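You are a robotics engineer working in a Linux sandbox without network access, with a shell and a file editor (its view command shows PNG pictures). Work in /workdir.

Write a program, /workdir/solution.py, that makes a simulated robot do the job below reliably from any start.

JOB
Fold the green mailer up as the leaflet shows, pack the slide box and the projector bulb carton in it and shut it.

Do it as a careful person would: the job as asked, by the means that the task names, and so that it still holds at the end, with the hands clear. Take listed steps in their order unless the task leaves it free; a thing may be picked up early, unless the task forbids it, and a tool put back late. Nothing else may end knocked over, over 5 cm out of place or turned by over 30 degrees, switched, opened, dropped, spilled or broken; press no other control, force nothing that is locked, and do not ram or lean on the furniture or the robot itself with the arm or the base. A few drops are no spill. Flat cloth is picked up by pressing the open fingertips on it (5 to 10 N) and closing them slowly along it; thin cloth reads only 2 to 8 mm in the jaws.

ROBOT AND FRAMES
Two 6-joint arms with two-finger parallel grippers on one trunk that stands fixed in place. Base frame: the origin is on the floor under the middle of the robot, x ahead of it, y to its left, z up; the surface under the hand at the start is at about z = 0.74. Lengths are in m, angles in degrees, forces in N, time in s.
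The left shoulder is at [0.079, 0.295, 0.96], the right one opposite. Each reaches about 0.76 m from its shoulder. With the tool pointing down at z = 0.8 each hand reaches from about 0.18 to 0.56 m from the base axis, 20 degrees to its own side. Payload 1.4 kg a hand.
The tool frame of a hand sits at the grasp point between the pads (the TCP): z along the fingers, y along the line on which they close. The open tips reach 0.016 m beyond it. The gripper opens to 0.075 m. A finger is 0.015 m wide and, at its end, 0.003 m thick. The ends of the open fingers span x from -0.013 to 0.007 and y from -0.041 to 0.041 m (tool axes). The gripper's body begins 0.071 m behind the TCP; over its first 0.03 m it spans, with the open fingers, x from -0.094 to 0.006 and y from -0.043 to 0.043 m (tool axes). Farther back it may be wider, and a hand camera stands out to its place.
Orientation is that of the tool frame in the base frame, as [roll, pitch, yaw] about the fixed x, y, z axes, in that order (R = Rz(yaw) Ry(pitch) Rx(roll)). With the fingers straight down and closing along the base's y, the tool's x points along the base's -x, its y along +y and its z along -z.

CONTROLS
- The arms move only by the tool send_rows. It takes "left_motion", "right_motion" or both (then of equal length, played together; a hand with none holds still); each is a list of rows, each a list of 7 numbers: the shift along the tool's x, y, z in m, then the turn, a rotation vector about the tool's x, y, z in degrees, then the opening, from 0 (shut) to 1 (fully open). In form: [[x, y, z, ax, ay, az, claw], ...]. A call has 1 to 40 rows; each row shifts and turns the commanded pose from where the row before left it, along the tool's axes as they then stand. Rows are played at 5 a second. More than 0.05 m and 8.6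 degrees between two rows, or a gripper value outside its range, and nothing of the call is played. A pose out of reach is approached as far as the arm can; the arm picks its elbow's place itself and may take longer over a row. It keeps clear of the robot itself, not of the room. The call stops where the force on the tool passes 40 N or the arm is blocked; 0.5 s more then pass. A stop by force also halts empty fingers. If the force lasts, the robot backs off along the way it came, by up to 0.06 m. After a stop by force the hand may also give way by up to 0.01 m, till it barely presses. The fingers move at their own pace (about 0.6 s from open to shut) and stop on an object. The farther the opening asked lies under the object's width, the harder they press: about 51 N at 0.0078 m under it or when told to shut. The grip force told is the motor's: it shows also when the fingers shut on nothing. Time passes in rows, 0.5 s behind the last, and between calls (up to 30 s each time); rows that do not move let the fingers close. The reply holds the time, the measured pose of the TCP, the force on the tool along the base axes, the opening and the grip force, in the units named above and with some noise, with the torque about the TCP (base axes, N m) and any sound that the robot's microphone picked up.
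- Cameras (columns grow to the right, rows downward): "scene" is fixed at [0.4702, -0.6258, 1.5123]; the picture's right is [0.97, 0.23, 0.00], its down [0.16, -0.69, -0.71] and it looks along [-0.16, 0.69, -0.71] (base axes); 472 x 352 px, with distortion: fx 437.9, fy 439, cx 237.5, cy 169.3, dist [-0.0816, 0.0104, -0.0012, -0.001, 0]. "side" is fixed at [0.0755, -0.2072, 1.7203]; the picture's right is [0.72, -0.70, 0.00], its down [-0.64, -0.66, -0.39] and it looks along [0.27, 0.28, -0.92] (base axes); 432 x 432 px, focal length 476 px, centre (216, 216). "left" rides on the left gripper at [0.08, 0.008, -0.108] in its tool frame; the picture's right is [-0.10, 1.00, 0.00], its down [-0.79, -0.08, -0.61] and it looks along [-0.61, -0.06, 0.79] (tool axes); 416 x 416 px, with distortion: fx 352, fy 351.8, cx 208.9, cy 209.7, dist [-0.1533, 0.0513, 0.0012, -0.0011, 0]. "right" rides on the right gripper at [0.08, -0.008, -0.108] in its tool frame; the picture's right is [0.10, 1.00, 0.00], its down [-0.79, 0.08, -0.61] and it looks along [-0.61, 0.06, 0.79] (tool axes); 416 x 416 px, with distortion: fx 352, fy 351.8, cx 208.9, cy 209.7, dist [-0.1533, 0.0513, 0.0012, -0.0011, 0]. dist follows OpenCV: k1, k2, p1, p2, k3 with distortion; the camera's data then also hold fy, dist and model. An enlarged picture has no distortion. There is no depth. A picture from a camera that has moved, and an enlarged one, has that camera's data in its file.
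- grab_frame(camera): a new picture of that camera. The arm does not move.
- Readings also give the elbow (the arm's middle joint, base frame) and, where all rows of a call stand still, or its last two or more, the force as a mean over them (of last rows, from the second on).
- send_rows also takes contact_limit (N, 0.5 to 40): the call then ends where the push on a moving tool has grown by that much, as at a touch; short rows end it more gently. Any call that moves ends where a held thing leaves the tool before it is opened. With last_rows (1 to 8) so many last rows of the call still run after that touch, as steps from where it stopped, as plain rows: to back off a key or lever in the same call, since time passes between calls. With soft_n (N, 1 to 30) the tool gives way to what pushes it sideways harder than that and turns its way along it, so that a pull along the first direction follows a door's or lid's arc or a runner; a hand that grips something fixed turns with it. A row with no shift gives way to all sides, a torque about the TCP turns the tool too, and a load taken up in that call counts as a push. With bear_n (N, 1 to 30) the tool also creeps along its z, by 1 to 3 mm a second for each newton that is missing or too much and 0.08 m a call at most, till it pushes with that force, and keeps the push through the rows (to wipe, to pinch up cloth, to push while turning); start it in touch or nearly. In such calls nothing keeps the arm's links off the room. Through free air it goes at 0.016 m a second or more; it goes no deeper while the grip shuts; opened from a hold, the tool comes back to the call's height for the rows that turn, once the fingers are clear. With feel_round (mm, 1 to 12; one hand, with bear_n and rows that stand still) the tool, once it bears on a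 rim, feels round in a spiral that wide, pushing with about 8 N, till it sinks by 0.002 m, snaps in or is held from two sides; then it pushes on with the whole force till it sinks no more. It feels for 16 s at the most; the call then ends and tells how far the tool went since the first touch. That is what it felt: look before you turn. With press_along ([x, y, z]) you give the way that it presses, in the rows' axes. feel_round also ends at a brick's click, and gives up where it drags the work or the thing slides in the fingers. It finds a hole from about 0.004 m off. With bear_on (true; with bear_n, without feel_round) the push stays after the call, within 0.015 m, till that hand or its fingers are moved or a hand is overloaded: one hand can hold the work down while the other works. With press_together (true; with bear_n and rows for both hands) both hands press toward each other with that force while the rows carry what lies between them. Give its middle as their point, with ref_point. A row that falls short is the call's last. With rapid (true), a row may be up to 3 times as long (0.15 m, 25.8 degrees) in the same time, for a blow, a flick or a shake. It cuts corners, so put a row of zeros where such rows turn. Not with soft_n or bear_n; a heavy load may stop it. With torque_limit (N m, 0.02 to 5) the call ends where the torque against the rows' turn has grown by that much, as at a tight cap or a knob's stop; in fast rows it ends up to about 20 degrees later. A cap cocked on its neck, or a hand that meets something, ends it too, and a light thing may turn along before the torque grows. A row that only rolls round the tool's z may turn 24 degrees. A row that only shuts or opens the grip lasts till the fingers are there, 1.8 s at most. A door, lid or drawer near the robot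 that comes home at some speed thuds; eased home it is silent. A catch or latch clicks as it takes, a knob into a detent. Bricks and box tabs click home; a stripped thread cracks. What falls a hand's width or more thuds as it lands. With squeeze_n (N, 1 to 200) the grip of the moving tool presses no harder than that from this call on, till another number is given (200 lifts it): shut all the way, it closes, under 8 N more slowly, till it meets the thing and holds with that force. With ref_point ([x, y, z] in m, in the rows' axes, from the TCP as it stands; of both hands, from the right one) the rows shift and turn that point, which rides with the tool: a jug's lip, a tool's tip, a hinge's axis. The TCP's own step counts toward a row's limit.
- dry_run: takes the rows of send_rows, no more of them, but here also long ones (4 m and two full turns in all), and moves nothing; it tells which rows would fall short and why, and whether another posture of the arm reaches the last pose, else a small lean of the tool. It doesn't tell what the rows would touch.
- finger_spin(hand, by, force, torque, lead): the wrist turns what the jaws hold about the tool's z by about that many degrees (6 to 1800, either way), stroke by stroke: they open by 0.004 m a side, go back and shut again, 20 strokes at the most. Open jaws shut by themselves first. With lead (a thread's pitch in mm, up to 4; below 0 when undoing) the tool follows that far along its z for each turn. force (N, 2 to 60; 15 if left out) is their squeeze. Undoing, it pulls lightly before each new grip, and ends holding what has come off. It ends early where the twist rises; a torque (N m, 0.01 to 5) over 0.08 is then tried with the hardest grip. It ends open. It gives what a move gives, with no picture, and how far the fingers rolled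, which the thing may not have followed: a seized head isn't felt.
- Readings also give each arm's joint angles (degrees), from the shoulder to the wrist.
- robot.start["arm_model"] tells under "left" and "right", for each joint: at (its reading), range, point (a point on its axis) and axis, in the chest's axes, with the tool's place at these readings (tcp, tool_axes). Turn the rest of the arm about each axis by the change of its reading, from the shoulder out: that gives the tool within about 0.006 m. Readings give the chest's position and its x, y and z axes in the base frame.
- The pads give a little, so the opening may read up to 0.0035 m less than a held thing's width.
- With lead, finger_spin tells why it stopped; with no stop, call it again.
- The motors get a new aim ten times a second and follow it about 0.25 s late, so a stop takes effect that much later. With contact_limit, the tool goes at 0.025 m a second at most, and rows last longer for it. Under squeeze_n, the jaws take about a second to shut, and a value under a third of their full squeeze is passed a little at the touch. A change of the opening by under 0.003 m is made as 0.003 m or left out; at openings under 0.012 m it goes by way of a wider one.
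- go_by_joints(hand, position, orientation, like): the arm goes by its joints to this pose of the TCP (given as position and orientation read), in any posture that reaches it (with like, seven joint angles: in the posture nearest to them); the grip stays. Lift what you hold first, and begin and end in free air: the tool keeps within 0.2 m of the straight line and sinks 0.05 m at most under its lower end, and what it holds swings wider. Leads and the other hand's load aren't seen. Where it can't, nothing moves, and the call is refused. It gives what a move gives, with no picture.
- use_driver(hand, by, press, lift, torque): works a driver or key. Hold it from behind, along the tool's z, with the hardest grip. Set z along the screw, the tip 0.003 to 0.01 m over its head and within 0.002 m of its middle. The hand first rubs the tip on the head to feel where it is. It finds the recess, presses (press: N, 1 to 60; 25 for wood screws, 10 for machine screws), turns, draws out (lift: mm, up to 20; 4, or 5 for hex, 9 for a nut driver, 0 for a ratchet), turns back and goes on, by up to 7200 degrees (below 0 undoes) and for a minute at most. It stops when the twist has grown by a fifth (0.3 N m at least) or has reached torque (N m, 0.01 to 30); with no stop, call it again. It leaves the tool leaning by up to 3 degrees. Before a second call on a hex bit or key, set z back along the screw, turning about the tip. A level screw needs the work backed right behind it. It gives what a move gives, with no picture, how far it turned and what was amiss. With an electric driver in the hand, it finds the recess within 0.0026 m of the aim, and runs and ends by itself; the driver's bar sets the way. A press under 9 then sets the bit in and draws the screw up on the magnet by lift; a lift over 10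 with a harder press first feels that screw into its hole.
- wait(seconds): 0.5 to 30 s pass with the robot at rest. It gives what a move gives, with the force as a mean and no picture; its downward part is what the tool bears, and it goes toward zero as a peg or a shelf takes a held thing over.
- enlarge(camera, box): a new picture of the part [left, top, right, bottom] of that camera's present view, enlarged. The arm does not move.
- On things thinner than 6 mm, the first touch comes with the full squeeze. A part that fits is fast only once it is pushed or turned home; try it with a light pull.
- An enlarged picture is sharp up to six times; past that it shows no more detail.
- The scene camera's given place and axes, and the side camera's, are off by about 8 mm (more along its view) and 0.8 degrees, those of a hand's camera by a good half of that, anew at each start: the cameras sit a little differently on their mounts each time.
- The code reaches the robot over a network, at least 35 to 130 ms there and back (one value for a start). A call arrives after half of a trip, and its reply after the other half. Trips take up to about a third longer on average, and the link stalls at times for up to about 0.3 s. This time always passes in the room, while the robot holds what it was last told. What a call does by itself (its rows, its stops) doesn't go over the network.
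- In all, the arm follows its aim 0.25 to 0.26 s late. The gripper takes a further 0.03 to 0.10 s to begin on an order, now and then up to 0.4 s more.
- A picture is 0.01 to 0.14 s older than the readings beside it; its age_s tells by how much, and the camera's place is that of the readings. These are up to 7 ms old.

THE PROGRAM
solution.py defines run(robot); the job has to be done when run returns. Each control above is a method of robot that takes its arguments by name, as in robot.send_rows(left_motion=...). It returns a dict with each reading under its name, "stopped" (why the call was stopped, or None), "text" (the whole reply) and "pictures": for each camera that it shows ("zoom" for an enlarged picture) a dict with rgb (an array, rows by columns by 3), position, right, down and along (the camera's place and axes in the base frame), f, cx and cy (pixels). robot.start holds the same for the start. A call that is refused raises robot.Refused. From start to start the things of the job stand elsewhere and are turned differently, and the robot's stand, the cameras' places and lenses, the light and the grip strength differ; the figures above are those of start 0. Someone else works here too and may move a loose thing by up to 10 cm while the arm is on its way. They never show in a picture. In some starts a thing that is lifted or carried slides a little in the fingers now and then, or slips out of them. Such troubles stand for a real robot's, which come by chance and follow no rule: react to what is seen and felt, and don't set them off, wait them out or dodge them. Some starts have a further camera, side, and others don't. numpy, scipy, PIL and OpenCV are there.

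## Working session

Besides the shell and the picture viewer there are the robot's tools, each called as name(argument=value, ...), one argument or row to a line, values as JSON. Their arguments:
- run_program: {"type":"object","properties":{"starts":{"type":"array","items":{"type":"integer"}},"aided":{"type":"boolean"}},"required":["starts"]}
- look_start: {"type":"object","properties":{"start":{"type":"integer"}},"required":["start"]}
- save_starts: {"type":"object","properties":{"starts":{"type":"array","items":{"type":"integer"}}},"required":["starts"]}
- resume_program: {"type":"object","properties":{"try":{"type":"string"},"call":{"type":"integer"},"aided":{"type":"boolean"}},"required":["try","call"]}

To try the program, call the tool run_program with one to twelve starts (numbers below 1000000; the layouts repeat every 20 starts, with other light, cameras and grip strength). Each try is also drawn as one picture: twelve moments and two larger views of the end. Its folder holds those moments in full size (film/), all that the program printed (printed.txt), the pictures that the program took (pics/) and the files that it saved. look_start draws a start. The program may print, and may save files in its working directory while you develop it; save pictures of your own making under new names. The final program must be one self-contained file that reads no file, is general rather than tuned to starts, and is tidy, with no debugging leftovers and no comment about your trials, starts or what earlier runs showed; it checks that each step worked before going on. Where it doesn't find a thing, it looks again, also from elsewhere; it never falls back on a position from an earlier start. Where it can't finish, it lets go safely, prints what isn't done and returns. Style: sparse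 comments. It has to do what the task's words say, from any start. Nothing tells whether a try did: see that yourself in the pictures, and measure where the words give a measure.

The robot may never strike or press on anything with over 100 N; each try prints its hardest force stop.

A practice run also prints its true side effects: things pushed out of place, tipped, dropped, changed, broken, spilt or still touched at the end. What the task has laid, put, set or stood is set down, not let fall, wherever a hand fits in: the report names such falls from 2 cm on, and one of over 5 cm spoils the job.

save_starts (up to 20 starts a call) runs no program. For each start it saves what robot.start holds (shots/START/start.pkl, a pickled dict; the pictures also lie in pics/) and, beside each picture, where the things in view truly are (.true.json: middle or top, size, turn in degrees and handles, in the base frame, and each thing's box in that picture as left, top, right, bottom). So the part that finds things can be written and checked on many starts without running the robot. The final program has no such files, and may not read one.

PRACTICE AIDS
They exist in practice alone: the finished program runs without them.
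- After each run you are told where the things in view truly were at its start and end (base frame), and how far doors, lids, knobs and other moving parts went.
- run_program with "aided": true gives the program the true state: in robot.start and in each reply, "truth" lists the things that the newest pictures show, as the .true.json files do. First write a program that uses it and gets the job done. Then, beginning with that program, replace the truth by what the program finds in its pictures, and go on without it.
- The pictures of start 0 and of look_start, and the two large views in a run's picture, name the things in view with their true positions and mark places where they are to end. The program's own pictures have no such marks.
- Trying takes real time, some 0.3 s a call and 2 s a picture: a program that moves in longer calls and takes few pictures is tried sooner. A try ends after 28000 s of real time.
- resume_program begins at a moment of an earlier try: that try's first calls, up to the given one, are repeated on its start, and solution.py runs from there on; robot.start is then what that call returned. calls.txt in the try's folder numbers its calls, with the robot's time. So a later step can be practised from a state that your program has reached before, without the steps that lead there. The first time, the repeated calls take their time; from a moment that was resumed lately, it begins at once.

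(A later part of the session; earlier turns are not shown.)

```bash
cd /workdir; cat src/job.py
```

```text
def pad(gap):
    """The inner corner of the outer finger's tip, as a point of a left hand."""
    return np.array([0, gap / 2, 0.016])


def behind(end, degrees, r, v, off):
    """The point off mm outside the back wall (end 1) or the front wall (end -1), r from its crease."""
    c, s = np.cos(np.radians(degrees)), np.sin(np.radians(degrees))
    return np.array([end * (51.7 + r * c + off * s), v, r * s - off * c])


def fold_force(end, degrees, r, rest=0.0, down=0.0):
    """What it takes to hold a wall there, plus a share of that toward the crease."""
    a = np.radians(degrees)
    force = 4.7 * np.clip(degrees - rest, 0, 0.45 * degrees + 3) / r
    return force * np.array([-end * (np.sin(a) + down * np.cos(a)), 0, np.cos(a) - down * np.sin(a)])


def slack(goal):
    goal.push = np.zeros(3)
    return goal


REST = placed((280, 420, 960), lean(0, 0, X))
TOUR = ((15, 90, -120, -40, -20, 240), (0, -20, 110, -60, -20, 260), (15, 40, 110, 60, 80, 330), (45, -20, -10, 20, 60, 320),
        (45, -40, -100, -40, 80, 240), (65, -10, -80, -60, 40, 320), (65, -10, -90, -20, 40, 310), (55, 0, -40, 40, -20, 330),
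        (50, 10, -50, 40, 20, 310), (10, 90, 50, 60, 80, 280), (0, -10, -70, 0, 60, 240), (35, -40, -100, -40, -60, 220))


class Job:
    def __init__(self, robot):
        self.robot, self.arms = robot, Arms(robot)
        self.eyes = Eyes(robot, self.arms)
        self.frame = np.eye(4)
        self.angle = dict.fromkeys(CREASES, 0.0)
        self.item, self.locked = {}, {}

    def goal(self, side, T, gap=None, push=(0, 0, 0), tip=TIP):
        """A goal given for the left hand in the mailer's frame; the right hand takes its mirror image."""
        flip = np.array([1, 1 if side == "left" else -1, 1])
        return Goal(self.frame @ sided(side, T), gap, self.frame[:3, :3] @ (flip * push), flip * tip)

    def point(self, side, p, R, gap=None, push=(0, 0, 0), tip=TIP):
        return self.goal(side, placed(p, R, tip), gap, push, tip)

    def where(self, side, tip=TIP):
        """Where a point of the hand is, in mm and as a left hand would have it."""
        return 1000 * at(sided(side, inv(self.frame) @ self.arms[side].true()), tip)

    def move(self, side, *goals, **options):
        self.arms.go({side: list(goals)}, **options)

    def press(self, side, force=18):
        """Bears down where the hand is, as hard as its soft wrist allows."""
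        a = self.arms[side]
        give = np.degrees(np.abs(a.torques(a.aim_q, np.r_[Z, np.cross(a.aim[:3, :3] @ TIP, Z)])[1] / STIFF)).max()
        self.move(side, Goal(push=-Z * min(force, 10 / give)))

    def hold(self, side, u, v, R, gap=0.06, force=18):
        self.unload(side)
        self.move(side, self.point(side, (u, v, 45), R, gap), self.point(side, (u, v, 14), R), step=0.025)
        self.move(side, self.point(side, (u, v, 2), R), step=0.004)
        self.press(side, force)
        self.held = (side, self.arms[side].true(), self.frame, self.arms[side].push[:3])

    def against(self, side, goals, **options):
        """Moves one hand while the holding hand takes up its push."""
        holder, was, _, bear = self.held
        braces = []
        for g in goals:
            level = g.push * [1, 1, 0]
            braces.append(Goal(push=bear - 0.7 * level, twist=-0.7 * np.cross(at(g.T, g.tip) - at(was, TIP), level)[2]))
        self.arms.go({side: goals, holder: braces}, **options)

    def rise(self, side, height=0.05):
        a = self.arms[side]
        self.move(side, Goal(a.aim, push=np.zeros(3)), Goal(pose(Z * height) @ a.aim))

    def unload(self, side):
        if self.arms[side].push.any():
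            self.rise(side, 0.035)

    def withdraw(self):
        """Lets go of whatever the hands hold or push, and takes them back the way they came."""
        for s, a in self.arms.arm.items():
            here = np.argmin([np.linalg.norm(misfit(T, a.true()) * np.repeat((1, 0.002), 3)) for T in a.trail])
            with suppress(Trouble):
                self.move(s, *[Goal(T, push=0 * Z) for T in a.trail[here::-1]])
            with suppress(Trouble):
                self.move(s, Goal(gap=a.opening + 0.008, push=0 * Z), rest=3, squeeze_n=200)
                self.move(s, Goal(a.aim @ pose(-0.06 * Z)), step=0.015)
            with suppress(Trouble):
                self.retire(s)

    @contextmanager
    def attempt(self, doubt={}):
        """If the step inside goes wrong, the hands are drawn back and the mailer is looked at anew."""
        try:
            yield
        except Trouble as trouble:
            log(f'RETRY {trouble}')
            self.withdraw()
            self.see(doubt)

    def insist(self, crease, least, step, tries=4):
        """Repeats a step till the crease is seen to stay folded that far."""
        for attempt in range(tries + 1):
            if self.angle[crease] > least:
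                return
            if attempt == tries:
                raise Trouble(f"the {crease} does not stay folded")
            with self.attempt({crease: (0, 130)}):
                step(attempt)

    def slide(self, target):
        """One stroke of two fingertips that slide the mailer toward the target. They creep ahead of it on the way."""
        flanks = mm((0, 135, 0), (0, -135, 0))
        share = min(1, 0.125 / np.linalg.norm(at(target, flanks) - at(self.frame, flanks), axis=1).max())
        goal, beyond = (blend(self.frame, target, share * gain) for gain in (1, 1.33))
        strokes = {}
        for s, sign in zip(SIDES, (1, -1)):
            for spot in mm((-15, 135, 1), (20, 125, 1), (35, 110, 1), (70, 102, 1)) * (1, sign, 1):
                spot = spot - (at(inv(goal) @ beyond, spot) - spot) / 2
                strokes[s] = at(self.frame, spot), at(beyond, spot)
                if min(p[0] for p in strokes[s]) > 0.235:
                    break

        def both(end, up=0.0, down=0.0, pull=0.0):
            return {s: Goal(pose(p[end] + up * Z) @ sided(s, placed((0, 0, 0), lean(15, 0, X))), 0, pull * unit(p[1] - p[0]) - down * Z) for s, p in strokes.items()}

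        for s, g in both(0, 0.02).items():
            self.travel(s, g.T, 0, 0.8)
        self.arms.go(both(0, 0.002), step=0.005)
        self.arms.go(both(0, 0, 7))
        with suppress(Trouble):
            self.arms.go({s: [g, both(1, 0, 7, 3)[s]] for s, g in both(0, 0, 7, 3).items()}, step=0.012, rest=1)
            for _ in range(3):
                lag = {s: (strokes[s][1] - at(self.arms[s].true(), TIP)) * [1, 1, 0] for s in SIDES}
                log('lag ' + ' '.join(f3(lag[s][:2]) + f3(self.arms[s].force, 1) for s in SIDES))
                if max(map(np.linalg.norm, lag.values())) < 0.005:
                    break
                self.arms.go({s: Goal(pose(np.clip(0.8 * lag[s], -0.012, 0.012)) @ self.arms[s].aim) for s in SIDES}, step=0.006, rest=1)
        self.arms.go({s: Goal(pose((at(a.true(), TIP) - at(a.aim, TIP)) * [1, 1, 0]) @ a.aim, push=-4 * Z) for s, a in self.arms.arm.items()})
        self.arms.go({s: [Goal(push=0 * Z), Goal(pose(0.035 * Z) @ a.aim)] for s, a in self.arms.arm.items()})
        self.frame = goal
        self.see()

    def drag(self, target):
        for attempt in range(7):
            miss = misfit(self.frame, target)
            if max(np.linalg.norm(miss[:2]) / 0.008, abs(miss[5]) / 2.5) < max(1, attempt / 3):
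                return
            self.slide(target)
        raise Trouble("the mailer does not slide into place")

    def pry(self, side, u, v, inward, degrees, margin=4):
        """Lifts a flat flap. One fingertip stands beyond its crease, the other pad grips its edge, and the hand rocks over."""
        way = -1 if inward @ X > 0.5 else 1
        axis, upright = np.cross(Z, inward), axes(-Z, -way * inward)
        R, toe = rot(axis, -3) @ upright, pad(way * FULL)
        start = np.array([u, v, -1.5]) - margin * inward
        foot = start + 75 * inward + 3 * Z
        self.move(side, self.point(side, start + 40 * Z, R, FULL, tip=toe), self.point(side, start + 10 * Z, R, tip=toe))

        def rocked(a):
            return self.point(side, foot, rot(axis, a) @ upright, 0.045, -21 * Z, pad(-way * (FULL - margin / 1000)))

        with suppress(Trouble):
            self.move(side, self.point(side, start, R, tip=toe), self.point(side, start + 55 * inward + 2.5 * Z, R, push=-24 * Z, tip=pad(-way * 0.035)), step=0.004)
            self.move(side, Goal(gap=0.045), rocked(1), turn=0.5, squeeze_n=8)
            log('pry1', side)
            self.move(side, rocked(4), rocked(degrees), turn=7, rest=8, squeeze_n=14)
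            log('pry2', side)
        self.move(side, Goal(gap=self.arms[side].opening + 0.005, push=np.zeros(3)), Goal(pose(0.03 * Z) @ self.arms[side].aim), squeeze_n=200)

    def reaches(self, side, *poses):
        return all(self.arms[side].solve(pose(Z * lift) @ T)[1] > 4 for T in poses for lift in (0, 0.07))

    def grasp(self, side, places, steep=False):
        return next((G for G in grasps(steep) if self.reaches(side, *(T @ G for T in places))), None)

    def travel(self, side, T, gap=None, height=0.86):
        """Goes up, across and down to T."""
        self.unload(side)
        a = self.arms[side]
        self.move(side, *[Goal(P, gap) for P in (*a.raised(a.aim, height), *a.raised(T, height), T)])

    def spot_item(self, name, near):
        """Takes a close look whether the item is about there, and notes its pose if so."""
        views = self.eyes.look(at(near, ring(name, 0)), 0.5, 26)
        score, T = match_label(views, name, near)
        log_item(views, name, near, T, score)
        if score > 0.55:
            self.item[name] = T
        return score > 0.55

    def find(self, name):
        """Looks for an item where it was, then all over the table, then from other places."""
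        if name in self.item and self.spot_item(name, self.item[name]):
            return
        for y in (None, 300, 80):
            for side in SIDES if name == "slide box" else SIDES[::-1]:
                if y:
                    self.retire(other(side))
                    self.travel(side, sided(side, placed((300, y, 930), lean(0, 12))), 0)
                    self.arms.wait(0.5)
                half = np.mgrid[0.25:0.7:5j, -0.05:0.5:5j, TABLE:TABLE:1j].reshape(3, -1).T * (1, 1 if side == "left" else -1, 1)
                if any(self.spot_item(name, T) for T in candidates(self.eyes.look(half, 0.15), name)[:3]):
                    return
        raise Trouble(f"the {name} is not found")

    def pick(self, name, plan):
        """Takes an item up. The plan gives the hand, the grasp and the place to go to for the pose that the item has."""
        width = SIZE[name][1]
        for _ in range(6):
            side, G, place = plan(self.item[name])
            was = self.item[name]
            self.travel(side, pose(0.045 * Z) @ was @ G, min(FULL, width + 0.024))
            self.find(name)
            moved = misfit(was, self.item[name])
            if np.linalg.norm(moved[:2]) > 0.012 or abs(moved[5]) > 10 or np.linalg.norm(self.arms[side].aim[:2, 3] - was[:2, 3]) > 0.03:
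                continue
            T = self.item[name] @ G
            self.move(side, Goal(pose(0.03 * Z) @ T), Goal(T), step=0.01)
            self.move(side, Goal(gap=0), rest=7, squeeze_n=20)
            log('picked', side)
            if abs(self.arms[side].opening - width) < 0.005:
                self.arms[side].laden = True
                return side, G, place
            self.move(side, Goal(gap=FULL), Goal(pose(0.08 * Z) @ T), rest=1, squeeze_n=200)
            self.find(name)
        raise Trouble(f"the {name} cannot be picked up")

    def put(self, side, T):
        a = self.arms[side]
        self.move(side, Goal(T, push=-2 * Z), step=0.004, rest=2)
        log('put', side)
        a.laden = False
        self.move(side, Goal(gap=a.opening + 0.006, push=0 * Z), rest=3, squeeze_n=200)

    def clear(self, needed, wanted):
        """Takes the items off the ground that is needed, and if it can off the ground that is wanted later."""
        def parking(T):
            side = "left" if T[1, 3] > 0 else "right"
            others = [footprint(n, P, 0.02) for n, P in self.item.items() if n != name]
            for ground in (Ground(needed + wanted + others), Ground(needed + others)):
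                for place in spots(side):
                    if ground.around(footprint(name, place)) > 0.014:
                        for spot in (place, place @ pose(R=rot(Z, 180))):
                            G = self.grasp(side, [T, spot])
                            if G is not None:
                                return side, G, spot
            raise Trouble(f"there is no place for the {name}")

        for name in SIZE:
            for _ in range(4):
                T = self.item[name]
                if Ground(needed).around(footprint(name, T)) > 0.008 and self.grasp("left" if T[1, 3] > 0 else "right", [T], True) is not None:
                    break
                with self.attempt():
                    side, G, spot = self.pick(name, parking)
                    self.travel(side, pose(0.012 * Z) @ spot @ G, height=0.775)
                    self.put(side, spot @ G)
                    self.move(side, Goal(pose(0.07 * Z) @ spot @ G))
                    self.item[name] = spot
                self.find(name)
            else:
                raise Trouble(f"the {name} stays in the way")

    def retire(self, *sides):
        """Takes the hands out of the way, to where their cameras overlook the table."""
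        self.arms.go({s: [Goal(T) for T in (*self.arms[s].raised(self.arms[s].aim, 0.9), sided(s, REST))] for s in sides}, step=0.045, turn=8, rest=2)

    def tour(self, side):
        """Pictures of the blank from the hand's camera, in many postures."""
        centre = np.clip(at(self.frame, mm(60, 0, 0)), (0.35, -0.09, 0), (0.41, 0.09, 1))
        mount, views = self.eyes.mount["left"], []
        for *posture, x, y, distance in TOUR:
            R = aimed(*posture)
            T = pose(centre) @ sided(side, pose(mm(x, y, 0) - R @ at(mount, mm(0, 0, distance)), R))
            try:
                self.move(side, Goal(T), step=0.045, turn=8, rest=2)
                views.append(self.eyes.grab(side))
            except Trouble:
                pass
        self.move(side, Goal(pose([0.3, 0, 0.95]) @ sided(side, pose(0.25 * Y, lean(0)))), step=0.045, turn=8)
        self.retire(side)
        return views

    def survey(self):
        """Finds the blank, and uses it to learn where the arms and the cameras truly are."""
        self.retire(*SIDES)
        for _ in range(4):
            views = [self.eyes.grab(name) for name in self.eyes.lens]
            self.frame = scan([(v, v.green, faces(self.angle, 0.022)) for v in views], pose([0.33, 0, TABLE + HALF]), 0.25, 70, 14)[0]
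            points = at(self.frame, 1.2 * RIM)
            views = [self.eyes.zoom(name, points) for name in self.eyes.fixed] + self.tour("left") + self.tour("right")
< truncated lines 300-507 >
...])
        self.angle["front"] = 89
        self.see()

    def prop_back(self, side):
        def finger(a, v=66, off=4, f=0):
            R = aimed(*(np.interp(a, (50, 57, 70, 85), k) for k in ((79, 78, 69, 66), (-10, -12, -12, -12))))
            return self.point(side, behind(1, a, 48, v, off), R, 0, (-f, 0, 0))

        clear, first = self.point(side, (0, 160, 90), lean(42, 24), 0), min(78, self.angle["back"] - 2)
        self.move(side, clear, finger(first, 150, 12), finger(first, 66, 10), step=0.02)
        self.move(side, finger(90, f=2), step=0.004, rest=4)
        self.move(side, finger(76, 66, 6), step=0.004)
        self.move(side, finger(76, 150, 12), clear, step=0.02)
        self.see({"back": (60, 92)})

    def raise_flap(self, side):
        """The holder tips the mailer, so that a finger gets under the side flap. It stands the flap up and bends it over the ears."""
        holder = other(side)
        level, sign = self.arms[holder].aim, 1 if side == "left" else -1

        def arc(centre, a, r, force, out=42, near=24):
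            c, s = np.cos(np.radians(a)), np.sin(np.radians(a))
            return self.point(side, (-30, centre[0] + r * c, centre[1] + r * s), lean(out, near), 0, (0, -s * force, c * force))

        def lifting(a, r):
            return arc((83.3, 0), a, r, np.interp(a, (3, 25), (0, 1.1)), np.interp(a, (20, 70), (52, 42)), np.interp(a, (10, 50), (10, 24)))

        self.move(side, self.point(side, (-30, 238, 70), lean(52, 10), 0))
        tipped = about(at(self.frame, mm(0, -sign * 83.3, 0)), self.frame[:3, 0], 6.5 * sign) @ level
        self.arms.go({holder: Goal(tipped, push=-Z), side: lifting(2.5, 150)}, step=0.015, turn=2, rest=2)
        self.move(side, lifting(3, 123), step=0.01)
        self.arms.go({holder: Goal(level, push=self.held[3]), side: lifting(5, 121)}, step=0.008, turn=2)
        self.angle.update({side + " outer": 9, side + " top": 5, side + " inner": 5})
        self.see({side + " outer": (0, 20)})
        self.against(side, [lifting(a, 118) for a in range(15, 90, 10)])
        self.against(side, [arc((83.3, 65), a, 51, 2) for a in range(90, 166, 15)])
        self.angle.update({side + " outer": 90, side + " top": 72, side + " inner": 12})
        self.see({side + " outer": (0, 100), side + " top": (0, 100)})

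    def sweep_in(self, side):
        """The other hand takes the flap over and sweeps the inner wall down, with the first one behind the outer wall."""
        sweeper = other(side)
        self.move(sweeper, Goal(gap=0.03, push=0 * Z), rest=2, squeeze_n=200)
        self.rise(sweeper, 0.075)
        self.move(sweeper, self.point(sweeper, (-20, 10, 120), lean(20, 23), 0), self.point(sweeper, (-3, -27, 105), lean(20, 23)))
        self.move(sweeper, self.point(sweeper, (-3, -25, 68), lean(20, 23), 0, (0, 0, -2)), step=0.01)
        R = lean(42, 24)
        self.move(side, self.point(side, (-30, 55, 100), R), self.point(side, (-10, 108, 85), R), self.point(side, (-10, 96, 45), R), step=0.02)
        self.see({side + " top": (40, 110)})
        for v, z, out, push, back in ((-26, 40, 25, (0, -2), 0), (-45, 18, 30, (-1, -1), 1), (-64, 11, 38, (-3, -1), 3)):
            self.arms.go({sweeper: self.point(sweeper, (-10, v, z), lean(out, 23), 0, (0, *push)), side: self.point(side, (-10, 88, 40), R, 0, (0, -back, 0))}, step=0.012)
            log('in', sweeper)

    def clamp(self, side):
        """The two hands squeeze the walls onto the ears. The one inside then draws its wall down and plants itself on the base."""
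        sweeper, R = other(side), lean(42, 24)
        for z, push, back in ((11, (-6, 0), 6), (11, (-10, 0), 10), (11, (-12, 0), 12), (5, (-8, -6), 8), (5, (-4, -10), 2)):
            self.arms.go({sweeper: self.point(sweeper, (-10, -72, z), lean(40, 24), 0, (0, *push)), side: self.point(side, (-10, 88, 22), R, 0, (0, -back, 0))}, step=0.012, rest=2)
            log('in', sweeper)
        self.move(side, Goal(push=0 * Z), self.point(side, (-10, 115, 70), R))
        self.angle.update({side + " top": 81, side + " inner": 95})
        self.see()

    def presser(self, side, z, out=10, push=(0, 0), v=78):
        return self.point(side, (-12, v, z), lean(out, 24), 0.004, (0, *push))

    def seat(self, side):
        """Presses on the top strip while the other hand keeps the tab over its slot."""
        sweeper, clicks = other(side), self.arms.clicks
        self.move(side, self.presser(side, 110, 20, v=130), self.presser(side, 85))
        self.move(side, self.presser(side, 71), self.presser(side, 69, 10, (0, -6)), step=0.005, rest=2)
        for f, b, z, d in ((6, 4, 5, 4), (10, 5, 10, 0), (14, 5, 12, 0), (18, 5, 12, 0), (18, 1, 12, 0)):
            self.arms.go({sweeper: self.point(sweeper, (-8, -73, z), lean(40, 23), 0, (0, -b, -d)), side: self.presser(side, 69, 10, (-0.5 * b, -f))}, rest=4)
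            log(f'seat {f} {self.arms.clicks}', side)
            if self.arms.clicks > clicks:
                break
        self.arms.go({sweeper: self.point(sweeper, (-10, -72, 5), lean(40, 24), 0, (0, -2, -10)), side: self.presser(side, 69, 10, (0, -6))})
        self.move(side, self.presser(side, 70), self.presser(side, 90), self.presser(side, 110, 20, v=130))
        self.see()

    def latch(self, side):
        sweeper, clicks = other(side), self.arms.clicks
        for _ in range(3):
            self.clamp(side)
            if self.arms.clicks == clicks:
                if self.angle["back"] < 87:
                    self.prop_back(side)
                self.seat(side)
            if self.arms.clicks > clicks:
                break
            self.move(side, self.point(side, (-10, 110, 70), lean(42, 24), 0), self.point(side, (-10, 90, 22), lean(42, 24)), step=0.015)
        else:
            raise Trouble(f"the {side} tab does not click into its slot")
        self.move(sweeper, self.point(sweeper, (-10, -72, 5), lean(40, 24), 0, (0, 0, -6)), self.point(sweeper, (-10, -62, 16), lean(40, 23)))
        self.move(sweeper, self.point(sweeper, (-10, -10, 80), lean(35, 23)), self.point(sweeper, (-10, 50, 110), lean(25, 23)), self.point(sweeper, (-20, 150, 120), lean(25, 20)))
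        self.see()
        self.move(side, self.presser(side, 110, 20, v=110), self.presser(side, 85, 0))
        self.move(side, self.presser(side, 70, 0), self.presser(side, 67, 0, (0, -15)), step=0.005, rest=3)
        self.rise(side, 0.05)
        self.move(side, self.point(side, (-20, 150, 120), lean(25, 20)))
        self.locked.update({f"{side} {part}": 90.0 for part in ("front ear", "back ear", "outer", "top", "inner")})
        self.see()

    def upright(self):
        self.rise("left", 0.09)
        self.pinch_front("left")
        self.prop_back("right")

    def raised(self):
        self.raise_flap("right")

    def rolled(self):
        self.sweep_in("right")

    def seat_right(self):
        self.latch("right")

    def raised_left(self):
        self.pinch_front("right")
        self.raise_flap("left")

    def rolled_left(self):
        self.sweep_in("left")

    def seat_left(self):
        self.latch("left")
        self.locked.update(front=89.5, back=90.0)

    def stow(self, name, floor):
        """Sets an item down in the box, with the hand tipped back a little to stay off the lid."""
        def spot(yaw, u=7, v=0, z=0):
            return self.frame @ pose(mm(u, v, z + 3) + floor * Z, rot(Y, -5) @ rot(Z, yaw))

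        def plan(T):
            side = "left" if T[1, 3] > self.frame[1, 3] else "right"
            self.move(other(side), self.point(other(side), (-30, 230, 130), lean(15, 10)))
            for G in grasps(True) + grasps():
                for yaw in (90, -90):
                    if self.reaches(side, T @ G, spot(yaw) @ G):
                        return side, G, yaw
            raise Trouble(f"the {name} is out of reach")

        for _ in range(4):
            with self.attempt():
                side, G, yaw = self.pick(name, plan)
                sign, over = (1 if side == "left" else -1), 80 - 1000 * floor
                self.travel(side, spot(yaw, -30, sign * 190, 25 - 1000 * floor) @ G, height=0.775)
                self.move(side, *[Goal(spot(yaw, *p) @ G) for p in ((-30, sign * 160, over), (-30, sign * 30, over), (-12, 0, over), (-10, 0, over - 25))], step=0.025)
                self.move(side, Goal(spot(yaw, 5, 0, 10) @ G), step=0.012)
                self.put(side, spot(yaw) @ G)
                self.move(side, Goal(spot(yaw, 5, 0, 15) @ G), step=0.005)
                self.move(side, *[Goal(spot(yaw, *p) @ G) for p in ((-10, 0, over - 20), (-25, 0, over + 10), (-30, sign * 200, over + 20))], step=0.02)
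                self.see()
            if self.spot_item(name, self.frame @ pose(mm(4, 0, 0) + floor * Z, rot(Z, 90))):
                return
            self.find(name)
        raise Trouble(f"the {name} is not in the box")

    def pack(self):
        self.stow("slide box", HALF)
        self.stow("bulb carton", HALF + SIZE["slide box"][2])

    def carry(self, side, target):
        """Slides the box, held by its front wall, to the target."""
        a = self.arms[side]
        self.move(side, Goal(push=1 * unit(target[:3, 3] - self.frame[:3, 3]) - Z), Goal(target @ inv(self.frame) @ a.true()), step=0.012, turn=3, rest=2)
        self.press(side, 6)
        self.frame = target
        self.see()
        self.held = (side, a.true(), self.frame, a.push[:3])

    def let_go(self, side, back=0.07, tilt=12):
        a = self.arms[side]
        self.move(side, Goal(gap=0.02, push=0 * Z), rest=2, squeeze_n=200)
        self.move(side, Goal(about(at(a.aim, TIP), self.frame[:3, 1], -tilt) @ a.aim), Goal(about(at(a.aim, TIP), self.frame[:3, 1], -tilt) @ a.aim @ pose(-back * Z)))

    def pinch_lid(self, side):
        R = aimed(55, 0, -90)
        self.move(side, self.point(side, (-10, 190, 170), aimed(40, 10, -45), 0.03), *[self.point(side, (53, 48, 125) - d * R[:, 2], R) for d in (100, 0)])
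        self.move(side, Goal(gap=0), rest=6, squeeze_n=50)
        self.press(side, 5)
        self.held = (side, self.arms[side].true(), self.frame, self.arms[side].push[:3])
        self.see()

    def overfold(self, side, name, spot, table, asked, force, least):
        """Bends a flap of the lid far over with a fingertip at that spot of the blank, so that it springs back to about square."""
        crease = name.replace("left", side)

        def finger(a, shift=(0, 0, 0)):
            T = panel_poses(np.eye(4), {"back": 89.5, name: a})[name]
            R = aimed(*(np.interp(a, (0, 30, 90, 120, 150, 170), k) for k in table))
            return self.point(side, 1000 * at(T, mm(*spot, -5)) + shift, R, 0, np.interp(a, (-10, 10), (0, force)) * T[:3, 2])

        for _ in range(3):
            self.move(side, finger(-15, (-50, 150, 30)), finger(-15, (0, 100, 20)), finger(-15))
            for part in np.array_split(np.linspace(-10, asked, asked // 9), 4):
                self.against(side, [finger(a) for a in part])
                log(f'over {part[-1]:.0f}', side)
            self.arms.wait(2)
            self.against(side, [slack(finger(a)) for a in np.linspace(asked, 0.4 * asked, 11)[1:]] + [slack(finger(0.37 * asked, (-10, 110, 30)))])
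            self.see({crease: (0, 130)})
            if self.angle[crease] > least:
                return
        raise Trouble(f"the {crease} does not stay folded")

    def wing(self, side):
        self.overfold(side, "left wing", (116.7 + 40, 72 + 40), ((58, 58, 58, 58, 62, 64), (-12, -7, 14, 24, 42, 54), (-5, -15, 0, 0, 0, 0)), 175, 2.8, 85)

    def place(self):
        self.pinch_front("right")
        self.carry("right", station(0.375))
        self.let_go("right")

    def tuck(self):
        self.pinch_lid("right")
        self.overfold("left", "tuck", (216.5 + 46, 5), ((50, 50, 45, 42, 40, 40), (-8, -4, 14, 35, 58, 70), (0, 0, 20, 60, 120, 150)), 102, 4.4, 45)

    def wing1(self):
        self.wing("left")
        self.let_go("right", 0.1, 0)

    def wing2(self):
        self.pinch_front("left")
        self.wing("right")
        self.carry("left", station(0.36))
        self.let_go("left")

    def fork(self, side, lid, bend, b, push=(0, 0), off=0.0, up=0.0, tilt=0.0):
        """One fingertip lies on the tuck, b mm from its crease, and the other on the lid."""
        P = panel_poses(np.eye(4), {"back": 89.5, "lid": lid, "tuck": bend})
        q, R = 1000 * at(P["tuck"], mm(216.5 + b, 8, -1.5)), rot(Y, tilt) @ lean(np.interp(lid, (15, 60), (28, 12)), 0, X)
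        gap = (off + 1.5 + (q - 1000 * at(P["lid"], mm(216.5, 0, 0))) @ P["lid"][:3, 2]) / -(R[:, 1] @ P["lid"][:3, 2]) / 1000
        return self.point(side, q + up * Z, R, gap, (push[0], 0, -push[1]), pad(-gap))

    def shut(self):
        side = "left"
        self.move("right", self.point("right", (-10, 190, 110), aimed(55, 0, -90)))
        self.move(side, self.point(side, (-80, 70, 170), lean(28, 0, X)), self.point(side, (-60, 40, 222), lean(28, 0, X)), self.fork(side, 0, 60, 34, off=8, up=38), self.fork(side, 0, 60, 34, off=8, up=10))
        self.move(side, self.fork(side, 0, 80, 32, (0, 2), 8, tilt=8), self.fork(side, 0, 100, 30, (0.5, 4.5), 6, tilt=8), self.fork(side, 0, 102, 30, (0, 5), tilt=8), step=0.005)
        self.angle["tuck"] = 102
        self.see({"lid": (0, 20)})
        for part in (((8, 105, 30, (0, 5), 0, 0, 5), (15, 108, 30, (0, 5.5))), ((22, 110, 30, (0, 6)), (30, 112, 32, (0, 6.5))), ((38, 113, 34, (0, 7), 0, 0, -2), (45, 114, 35, (0.3, 7.5), 0, 0, -4)),
                     ((52, 114, 35, (0.7, 8), 0, 0, -7),), ((59, 114, 35, (1, 8), 0, 0, -12),), ((67, 114, 35, (1.2, 8), 0, 0, -19),)):
            self.move(side, *[self.fork(side, *k) for k in part], step=0.006, rest=1)
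            log(f'lid {part[-1][:2]}', side)
        self.angle["tuck"] = 106
        self.see({"lid": (40, 95)})

    def shut2(self):
        """The finger on the lid stays where it is and presses the lid home."""
        side, first = "left", self.angle["lid"]
        gap = self.arms[side].opening

        def lid(a):
            return panel_poses(np.eye(4), {"back": 89.5, "lid": a})["lid"]

        def thumb(a, force, gap=FULL):
            return self.point(side, 1000 * at(lid(a), spot), lean(12, 0, X), gap, -force * Z, pad(gap))

        spot = np.r_[at(inv(lid(first)), self.where(side, pad(gap)) / 1000)[:2], -HALF]
        log(f'thumb {f3(spot)}')
        self.move(side, thumb(first, 6, gap), thumb(first + 2, 6), step=0.006, turn=4, rest=2)
        self.angle["tuck"] = 92
        self.see({"lid": (40, 95)})
        self.move(side, thumb(84, 6), thumb(91, 10), step=0.006, rest=2)
        log(f'lid', side)
        self.move(side, thumb(90, 0), step=0.001)
        self.rise(side, 0.06)
        self.see({"lid": (0, 95)})

    STAGES = "survey square raise_back over_back shift pry_front fold_front left_ears right_ears upright raised rolled seat_right raised_left rolled_left seat_left pack place tuck wing1 wing2 shut shut2".split()
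```

```bash
cd /workdir; sed -n 290,512p src/job.py
```

```text
        return views

    def survey(self):
        """Finds the blank, and uses it to learn where the arms and the cameras truly are."""
        self.retire(*SIDES)
        for _ in range(4):
            views = [self.eyes.grab(name) for name in self.eyes.lens]
            self.frame = scan([(v, v.green, faces(self.angle, 0.022)) for v in views], pose([0.33, 0, TABLE + HALF]), 0.25, 70, 14)[0]
            points = at(self.frame, 1.2 * RIM)
            views = [self.eyes.zoom(name, points) for name in self.eyes.fixed] + self.tour("left") + self.tour("right")
            views += [self.eyes.zoom(name, points) for name in self.eyes.fixed]
            views = [v for v in views if self.eyes.align(v, self.frame, 0.07)]
            if min(sum(v.name == s for v in views) for s in SIDES) < 7:
                continue
            self.frame, misfits = self.eyes.calibrate(views, self.frame)
            log_survey(views, misfits)
            for s in SIDES:
                self.arms[s].resync()
            if np.sort(misfits)[-2] < 2.5:
                return
        raise Trouble("the mailer is not found")

    def see(self, doubt={}):
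        """Looks where the mailer is and how it is folded. The creases in doubt may be anywhere in their ranges."""
        before = self.frame, self.angle
        views = self.eyes.look(at(self.frame, np.vstack([faces({**self.angle, **{c: span[k] for c, span in doubt.items()}}, 0.02) for k in (0, 1)])))
        if not views:
            return
        frame, angle, _, share = track(views, self.frame, self.angle, doubt, self.locked)
        if share < 0.4:
            views = [self.eyes.grab(name) for name in self.eyes.lens]
            near = scan([(v, v.green, faces(self.angle, 0.016)) for v in views], self.frame, 0.12, 36, 12)[0]
            frame, angle, _, share = max(track(views, near, self.angle, doubt, self.locked), (frame, angle, _, share + 0.05), key=lambda found: found[3])
            log('  rescan')
        self.frame, self.angle = pose([*frame[:2, 3], TABLE + HALF], rot(Z, swing(X, frame[:3, 0], Z))), angle
        log_see(views, before, doubt, share)

    def square(self):
        """Clears the table and slides the blank in front of the robot, little farther out than it has reached so far."""
        home = station(np.clip(at(self.frame, RIM)[:, 0].max() + 0.008 - LENGTH, 0.27, 0.305))
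        for name in SIZE:
            self.find(name)
        self.clear(sweep(self.frame, home), ELBOW_ROOM)
        self.see()
        self.drag(home)
        self.clear(ELBOW_ROOM, [])

    def pry_back(self, attempt):
        if not self.arms["right"].push.any():
            self.hold("right", 10, 150, lean(15, 0, X), 0, 6)
            self.see()
        self.pry("left", 113 - self.angle["back"] / 8, (108, 110, 106, 112)[attempt % 4], -X, np.interp(self.frame[0, 3], (0.26, 0.285), (39, 48)))
        self.see({"back": (0, 50), "left back ear": (0, 20)})

    def lift_back(self):
        """A finger slips under the ear and lifts the back wall, as far as the holding hand leaves it room."""
        gap, room = 0.06, self.frame[0, 3] > 0.29
        tip, most = pad(gap), 120 if room else 70

        def finger(a, v=66):
            R = aimed(np.interp(a, (70, 120), (81, 71)), np.interp(a, (70, 100), (5, -2)), np.clip(a - 42, 0, 70))
            return self.point("left", behind(1, a, 55, v, 2), R, gap, fold_force(1, a, 55, 15), tip)

        def wedge(p, tilt, push=(0, 0, 0)):
            return self.point("left", p, aimed(tilt, 5), gap, push, tip)

        self.move("left", self.point("left", (70, 165, 70), aimed(30, 25), gap, tip=tip), wedge((95, 150, 25), 69))
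        self.hold("right", -24 if room else 268 - 1000 * self.frame[0, 3], 62, lean(42, 0, X), 0.05)
        self.move("left", wedge((95, 142, 1), 69), wedge((95, 140, 1), 69, (0, 0, -1.5)), wedge((95, 110, 1), 69, (0, -1.5, -1.5)), wedge((95, 90, 4), 69, (0, -2, 0)), step=0.008)
        log('wedged', 'left')
        self.against("left", [wedge((95, 88, 12), 71, (0, -1, 2)), wedge((95, 86, 20), 75, (0, -1, 2.5))] + [finger(a) for a in np.linspace(27, most, most // 9)])
        self.arms.wait(8)
        log('raised', 'left')
        self.against("left", [slack(finger(*k)) for k in ((0.66 * most,), (0.54 * most,), (0.42 * most,), (0.42 * most, 150))])
        self.rise("right", 0.03)
        self.move("left", self.point("left", (60, 200, 120), aimed(45, -20)))
        self.see({"back": (0, 90)})

    def raise_back(self):
        def step(attempt):
            if self.angle["back"] < 12:
                self.pry_back(attempt)
            if self.angle["back"] > 20 and self.frame[0, 3] < 0.29:
                self.drag(station(0.305))
            edge = at(panel_poses(np.eye(4), self.angle)["left back ear"], mm(95, 127, 0))[2]
            log(f'edge {1000 * edge:.0f}')
            if edge > 0.0037:
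                self.lift_back()

        self.insist("back", 44, step, 9)

    def over_back(self):
        """Pinches an ear, whose crease passes the turn on to the wall, and bends the wall as far over as it goes."""
        def grip(a, away=0, gap=None, down=0.0):
            T = panel_poses(np.eye(4), {"back": a, "left back ear": np.interp(a, (44, 56, 127, 160), (7, 2, 0, -30))})["left back ear"]
            R = T[:3, :3] @ axes(rot(Z, -57) @ -Y, Z)
            return self.point("left", 1000 * at(T, mm(85, 106, 0)) - away * R[:, 2], R, gap, (0, 0, -down))

        def step(attempt):
            first, asked = self.angle["back"], 146
            self.move("right", self.point("right", (-10, 170, 70), lean(42, 0, X), 0.07))
            self.move("left", grip(first, 75, 0.028), grip(first, 35), grip(first), step=0.02)
            self.move("left", Goal(gap=0), rest=6, squeeze_n=50)
            log('pinched', 'left')
            self.frame, self.angle["back"] = station(0.34) @ pose(R=rot(Z, -2)), max(first, 62)
            self.move("left", grip(self.angle["back"], down=0.3), step=0.008, turn=3, rest=2)
            self.see()
            self.hold("right", -10, 155, lean(42, 0, X), 0.07)
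            self.move("left", *[grip(a, down=np.interp(a, (55, 110), (2.5, 6))) for a in np.linspace(self.angle["back"], asked, 15)], rest=2)
            for _ in range(3):
                log(f'over {asked:.0f}', 'left')
                self.see({"back": (100, 150)})
                if self.angle["back"] > 141:
                    break
                asked += min(7, 145 - self.angle["back"])
                self.move("left", grip(asked, down=7), turn=3, rest=2)
            self.arms.wait(12)
            self.move("left", *[grip(a, down=np.interp(a, (90, 130), (0.5, 5))) for a in np.linspace(asked, 86, 10)])
            self.move("left", Goal(gap=0.028, push=0 * Z), rest=3, squeeze_n=200)
            self.move("left", grip(84, 60), self.point("left", (30, 200, 120), aimed(40)))
            self.rise("right", 0.06)
            self.see({"back": (20, 100)})

        self.insist("back", 77, step, 3)

    def shift(self):
        self.drag(station(0.4))
        self.move("right", self.point("right", (-10, 170, 80), lean(40, 0, X)))

    def pry_front(self):
        def step(attempt):
            self.pry("left", -116.3 + self.angle["front"] / 8, 66, X, 29)
            self.see({"front": (0, 50)})

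        self.insist("front", 15, step, 7)

    def fold_front(self):
        """A fingertip bends the front wall as far over as it goes. It pushes near the holding hand, so as not to turn the mailer."""
        def finger(a):
            flank = np.radians(max(a, 76))
            p = behind(-1, a, 64.6, -70, 5) + 12 * np.array([np.cos(flank), 0, -np.sin(flank)])
            force = fold_force(-1, a, 55, 10, np.interp(a, (10, 50, 80), (1.5, 0.7, 0.3)))
            near = np.interp(self.frame[0, 3], (0.38, 0.405), (21, 29))
            return self.point("left", np.maximum(p, (-200, -100, 4)), lean(35, np.interp(a, (50, 150), (near, 20)), X), 0, force)

        def step(attempt):
            self.hold("right", -10, 150, lean(42, 0, X), 0.07)
            first, asked = self.angle["front"], 156 + 6 * attempt
            self.travel("left", pose(-0.012 * X) @ finger(first).T, 0, 0.83)
            self.against("left", [finger(a) for a in np.linspace(first, asked, 2 + int((asked - first) / 7))])
            log('fold', 'left')
            self.arms.wait(14)
            self.against("left", [slack(finger(a)) for a in np.linspace(asked, 65, 5)[1:]])
            self.see({"front": (20, 100)})
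            self.rise("left", 0.06)

        self.insist("front", 77, step, 3)

    def ear(self, side, wall):
        """Turns an ear in and presses it against its wall, so that it springs back to about square.
        Only the fingertip touches it, low down, as the wall would give otherwise."""
        end, name = (1 if wall == "back" else -1), f"left {wall} ear"
        tilts, yaws = ((-5, -5, 0, 19), (45, 55, 75, 75)) if wall == "back" else ((12, 12, 3, -10), (70,) * 4)

        def finger(a, shift=(0, 0, 0)):
            T = panel_poses(np.eye(4), {wall: 78, name: a})[name]
            tilt, yaw = (np.interp(a, (0, 45, 100, 160), k) for k in (tilts, yaws))
            p = np.maximum(1000 * at(T, mm(end * 69, 112, -6)), (-99, 0, 15)) + shift
            force = np.interp(a, (-10, 10, 50, 80, 170), (0, 3, 3, 1.8, 1.8))
            return self.point(side, p, rot(X, -37) @ rot(Y, -tilt) @ rot(Z, yaw) @ lean(0), 0, force * T[:3, 2])

        self.move(side, finger(-25, (0, 75, 80)), finger(-25, (10 * end, 42, 28)))
        self.move(side, finger(-25, (10 * end, 0, 0)), finger(-20), step=0.015)
        self.against(side, [finger(a) for a in np.linspace(-10, 175, 21)])
        log('ear', side)
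        self.arms.wait(2)
        self.against(side, [slack(finger(a)) for a in np.linspace(175, 70, 12)[1:]] + [slack(finger(65, (0, 65, 85)))])
        self.see({f"{side} {wall} ear": (0, 130), wall: (50, 90)})

    def ears(self, side):
        """The other hand stands in the box, where its fingers also keep the walls from passing upright."""
        holder, R = other(side), lean(15, 0, X)

        def step(attempt):
            if not self.arms[holder].push.any():
                self.move(side, self.point(side, (-30, 210, 120), lean(30)))
                self.rise(holder, max(0, 0.84 - self.arms[holder].aim[2, 3]))
                self.move(holder, self.point(holder, (-5, 120, 100), R, 0.05), self.point(holder, (0, 45, 90), R))
                self.hold(holder, 0, 45, R, FULL)
                self.see()
            self.ear(side, wall)

        self.rise("right", 0.09)
        for wall in ("back", "front"):
            self.insist(f"{side} {wall} ear", 80, step, 3)

    def left_ears(self):
        if np.abs(misfit(self.frame, station(0.4))[[0, 1, 5]] / (0.014, 0.02, 6)).max() > 1:
            self.rise("right", 0.06)
            self.drag(station(0.4))
        self.ears("left")

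    def right_ears(self):
        self.ears("right")

    def pinch_front(self, side):
        """Takes the front wall between the pads and holds it upright."""
        def grip(a, up=0, gap=None, push=0, back=0):
            R = rot(Y, a - 90 - back) @ lean(24, 0, X)
            return self.point(side, behind(-1, a, 44, 48, 0) - up * R[:, 2], R, gap, (0, 0, -push))

        first = self.angle["front"]
        back = np.clip(first - 72, 0, 17)
        self.move(side, grip(first, 65, 0.04, back=back), grip(first, back=back), grip(first, back=back / 6))
        self.move(side, Goal(gap=0), rest=6, squeeze_n=30)
        log('pinched', side)
        self.move(side, grip(first, push=4), grip(89, push=8), turn=4)
        self.held = (side, self.arms[side].true(), self.frame, self.arms[side].push[:3])
        self.angle["front"] = 89
        self.see()

    def prop_back(self, side):
        def finger(a, v=66, off=4, f=0):
```

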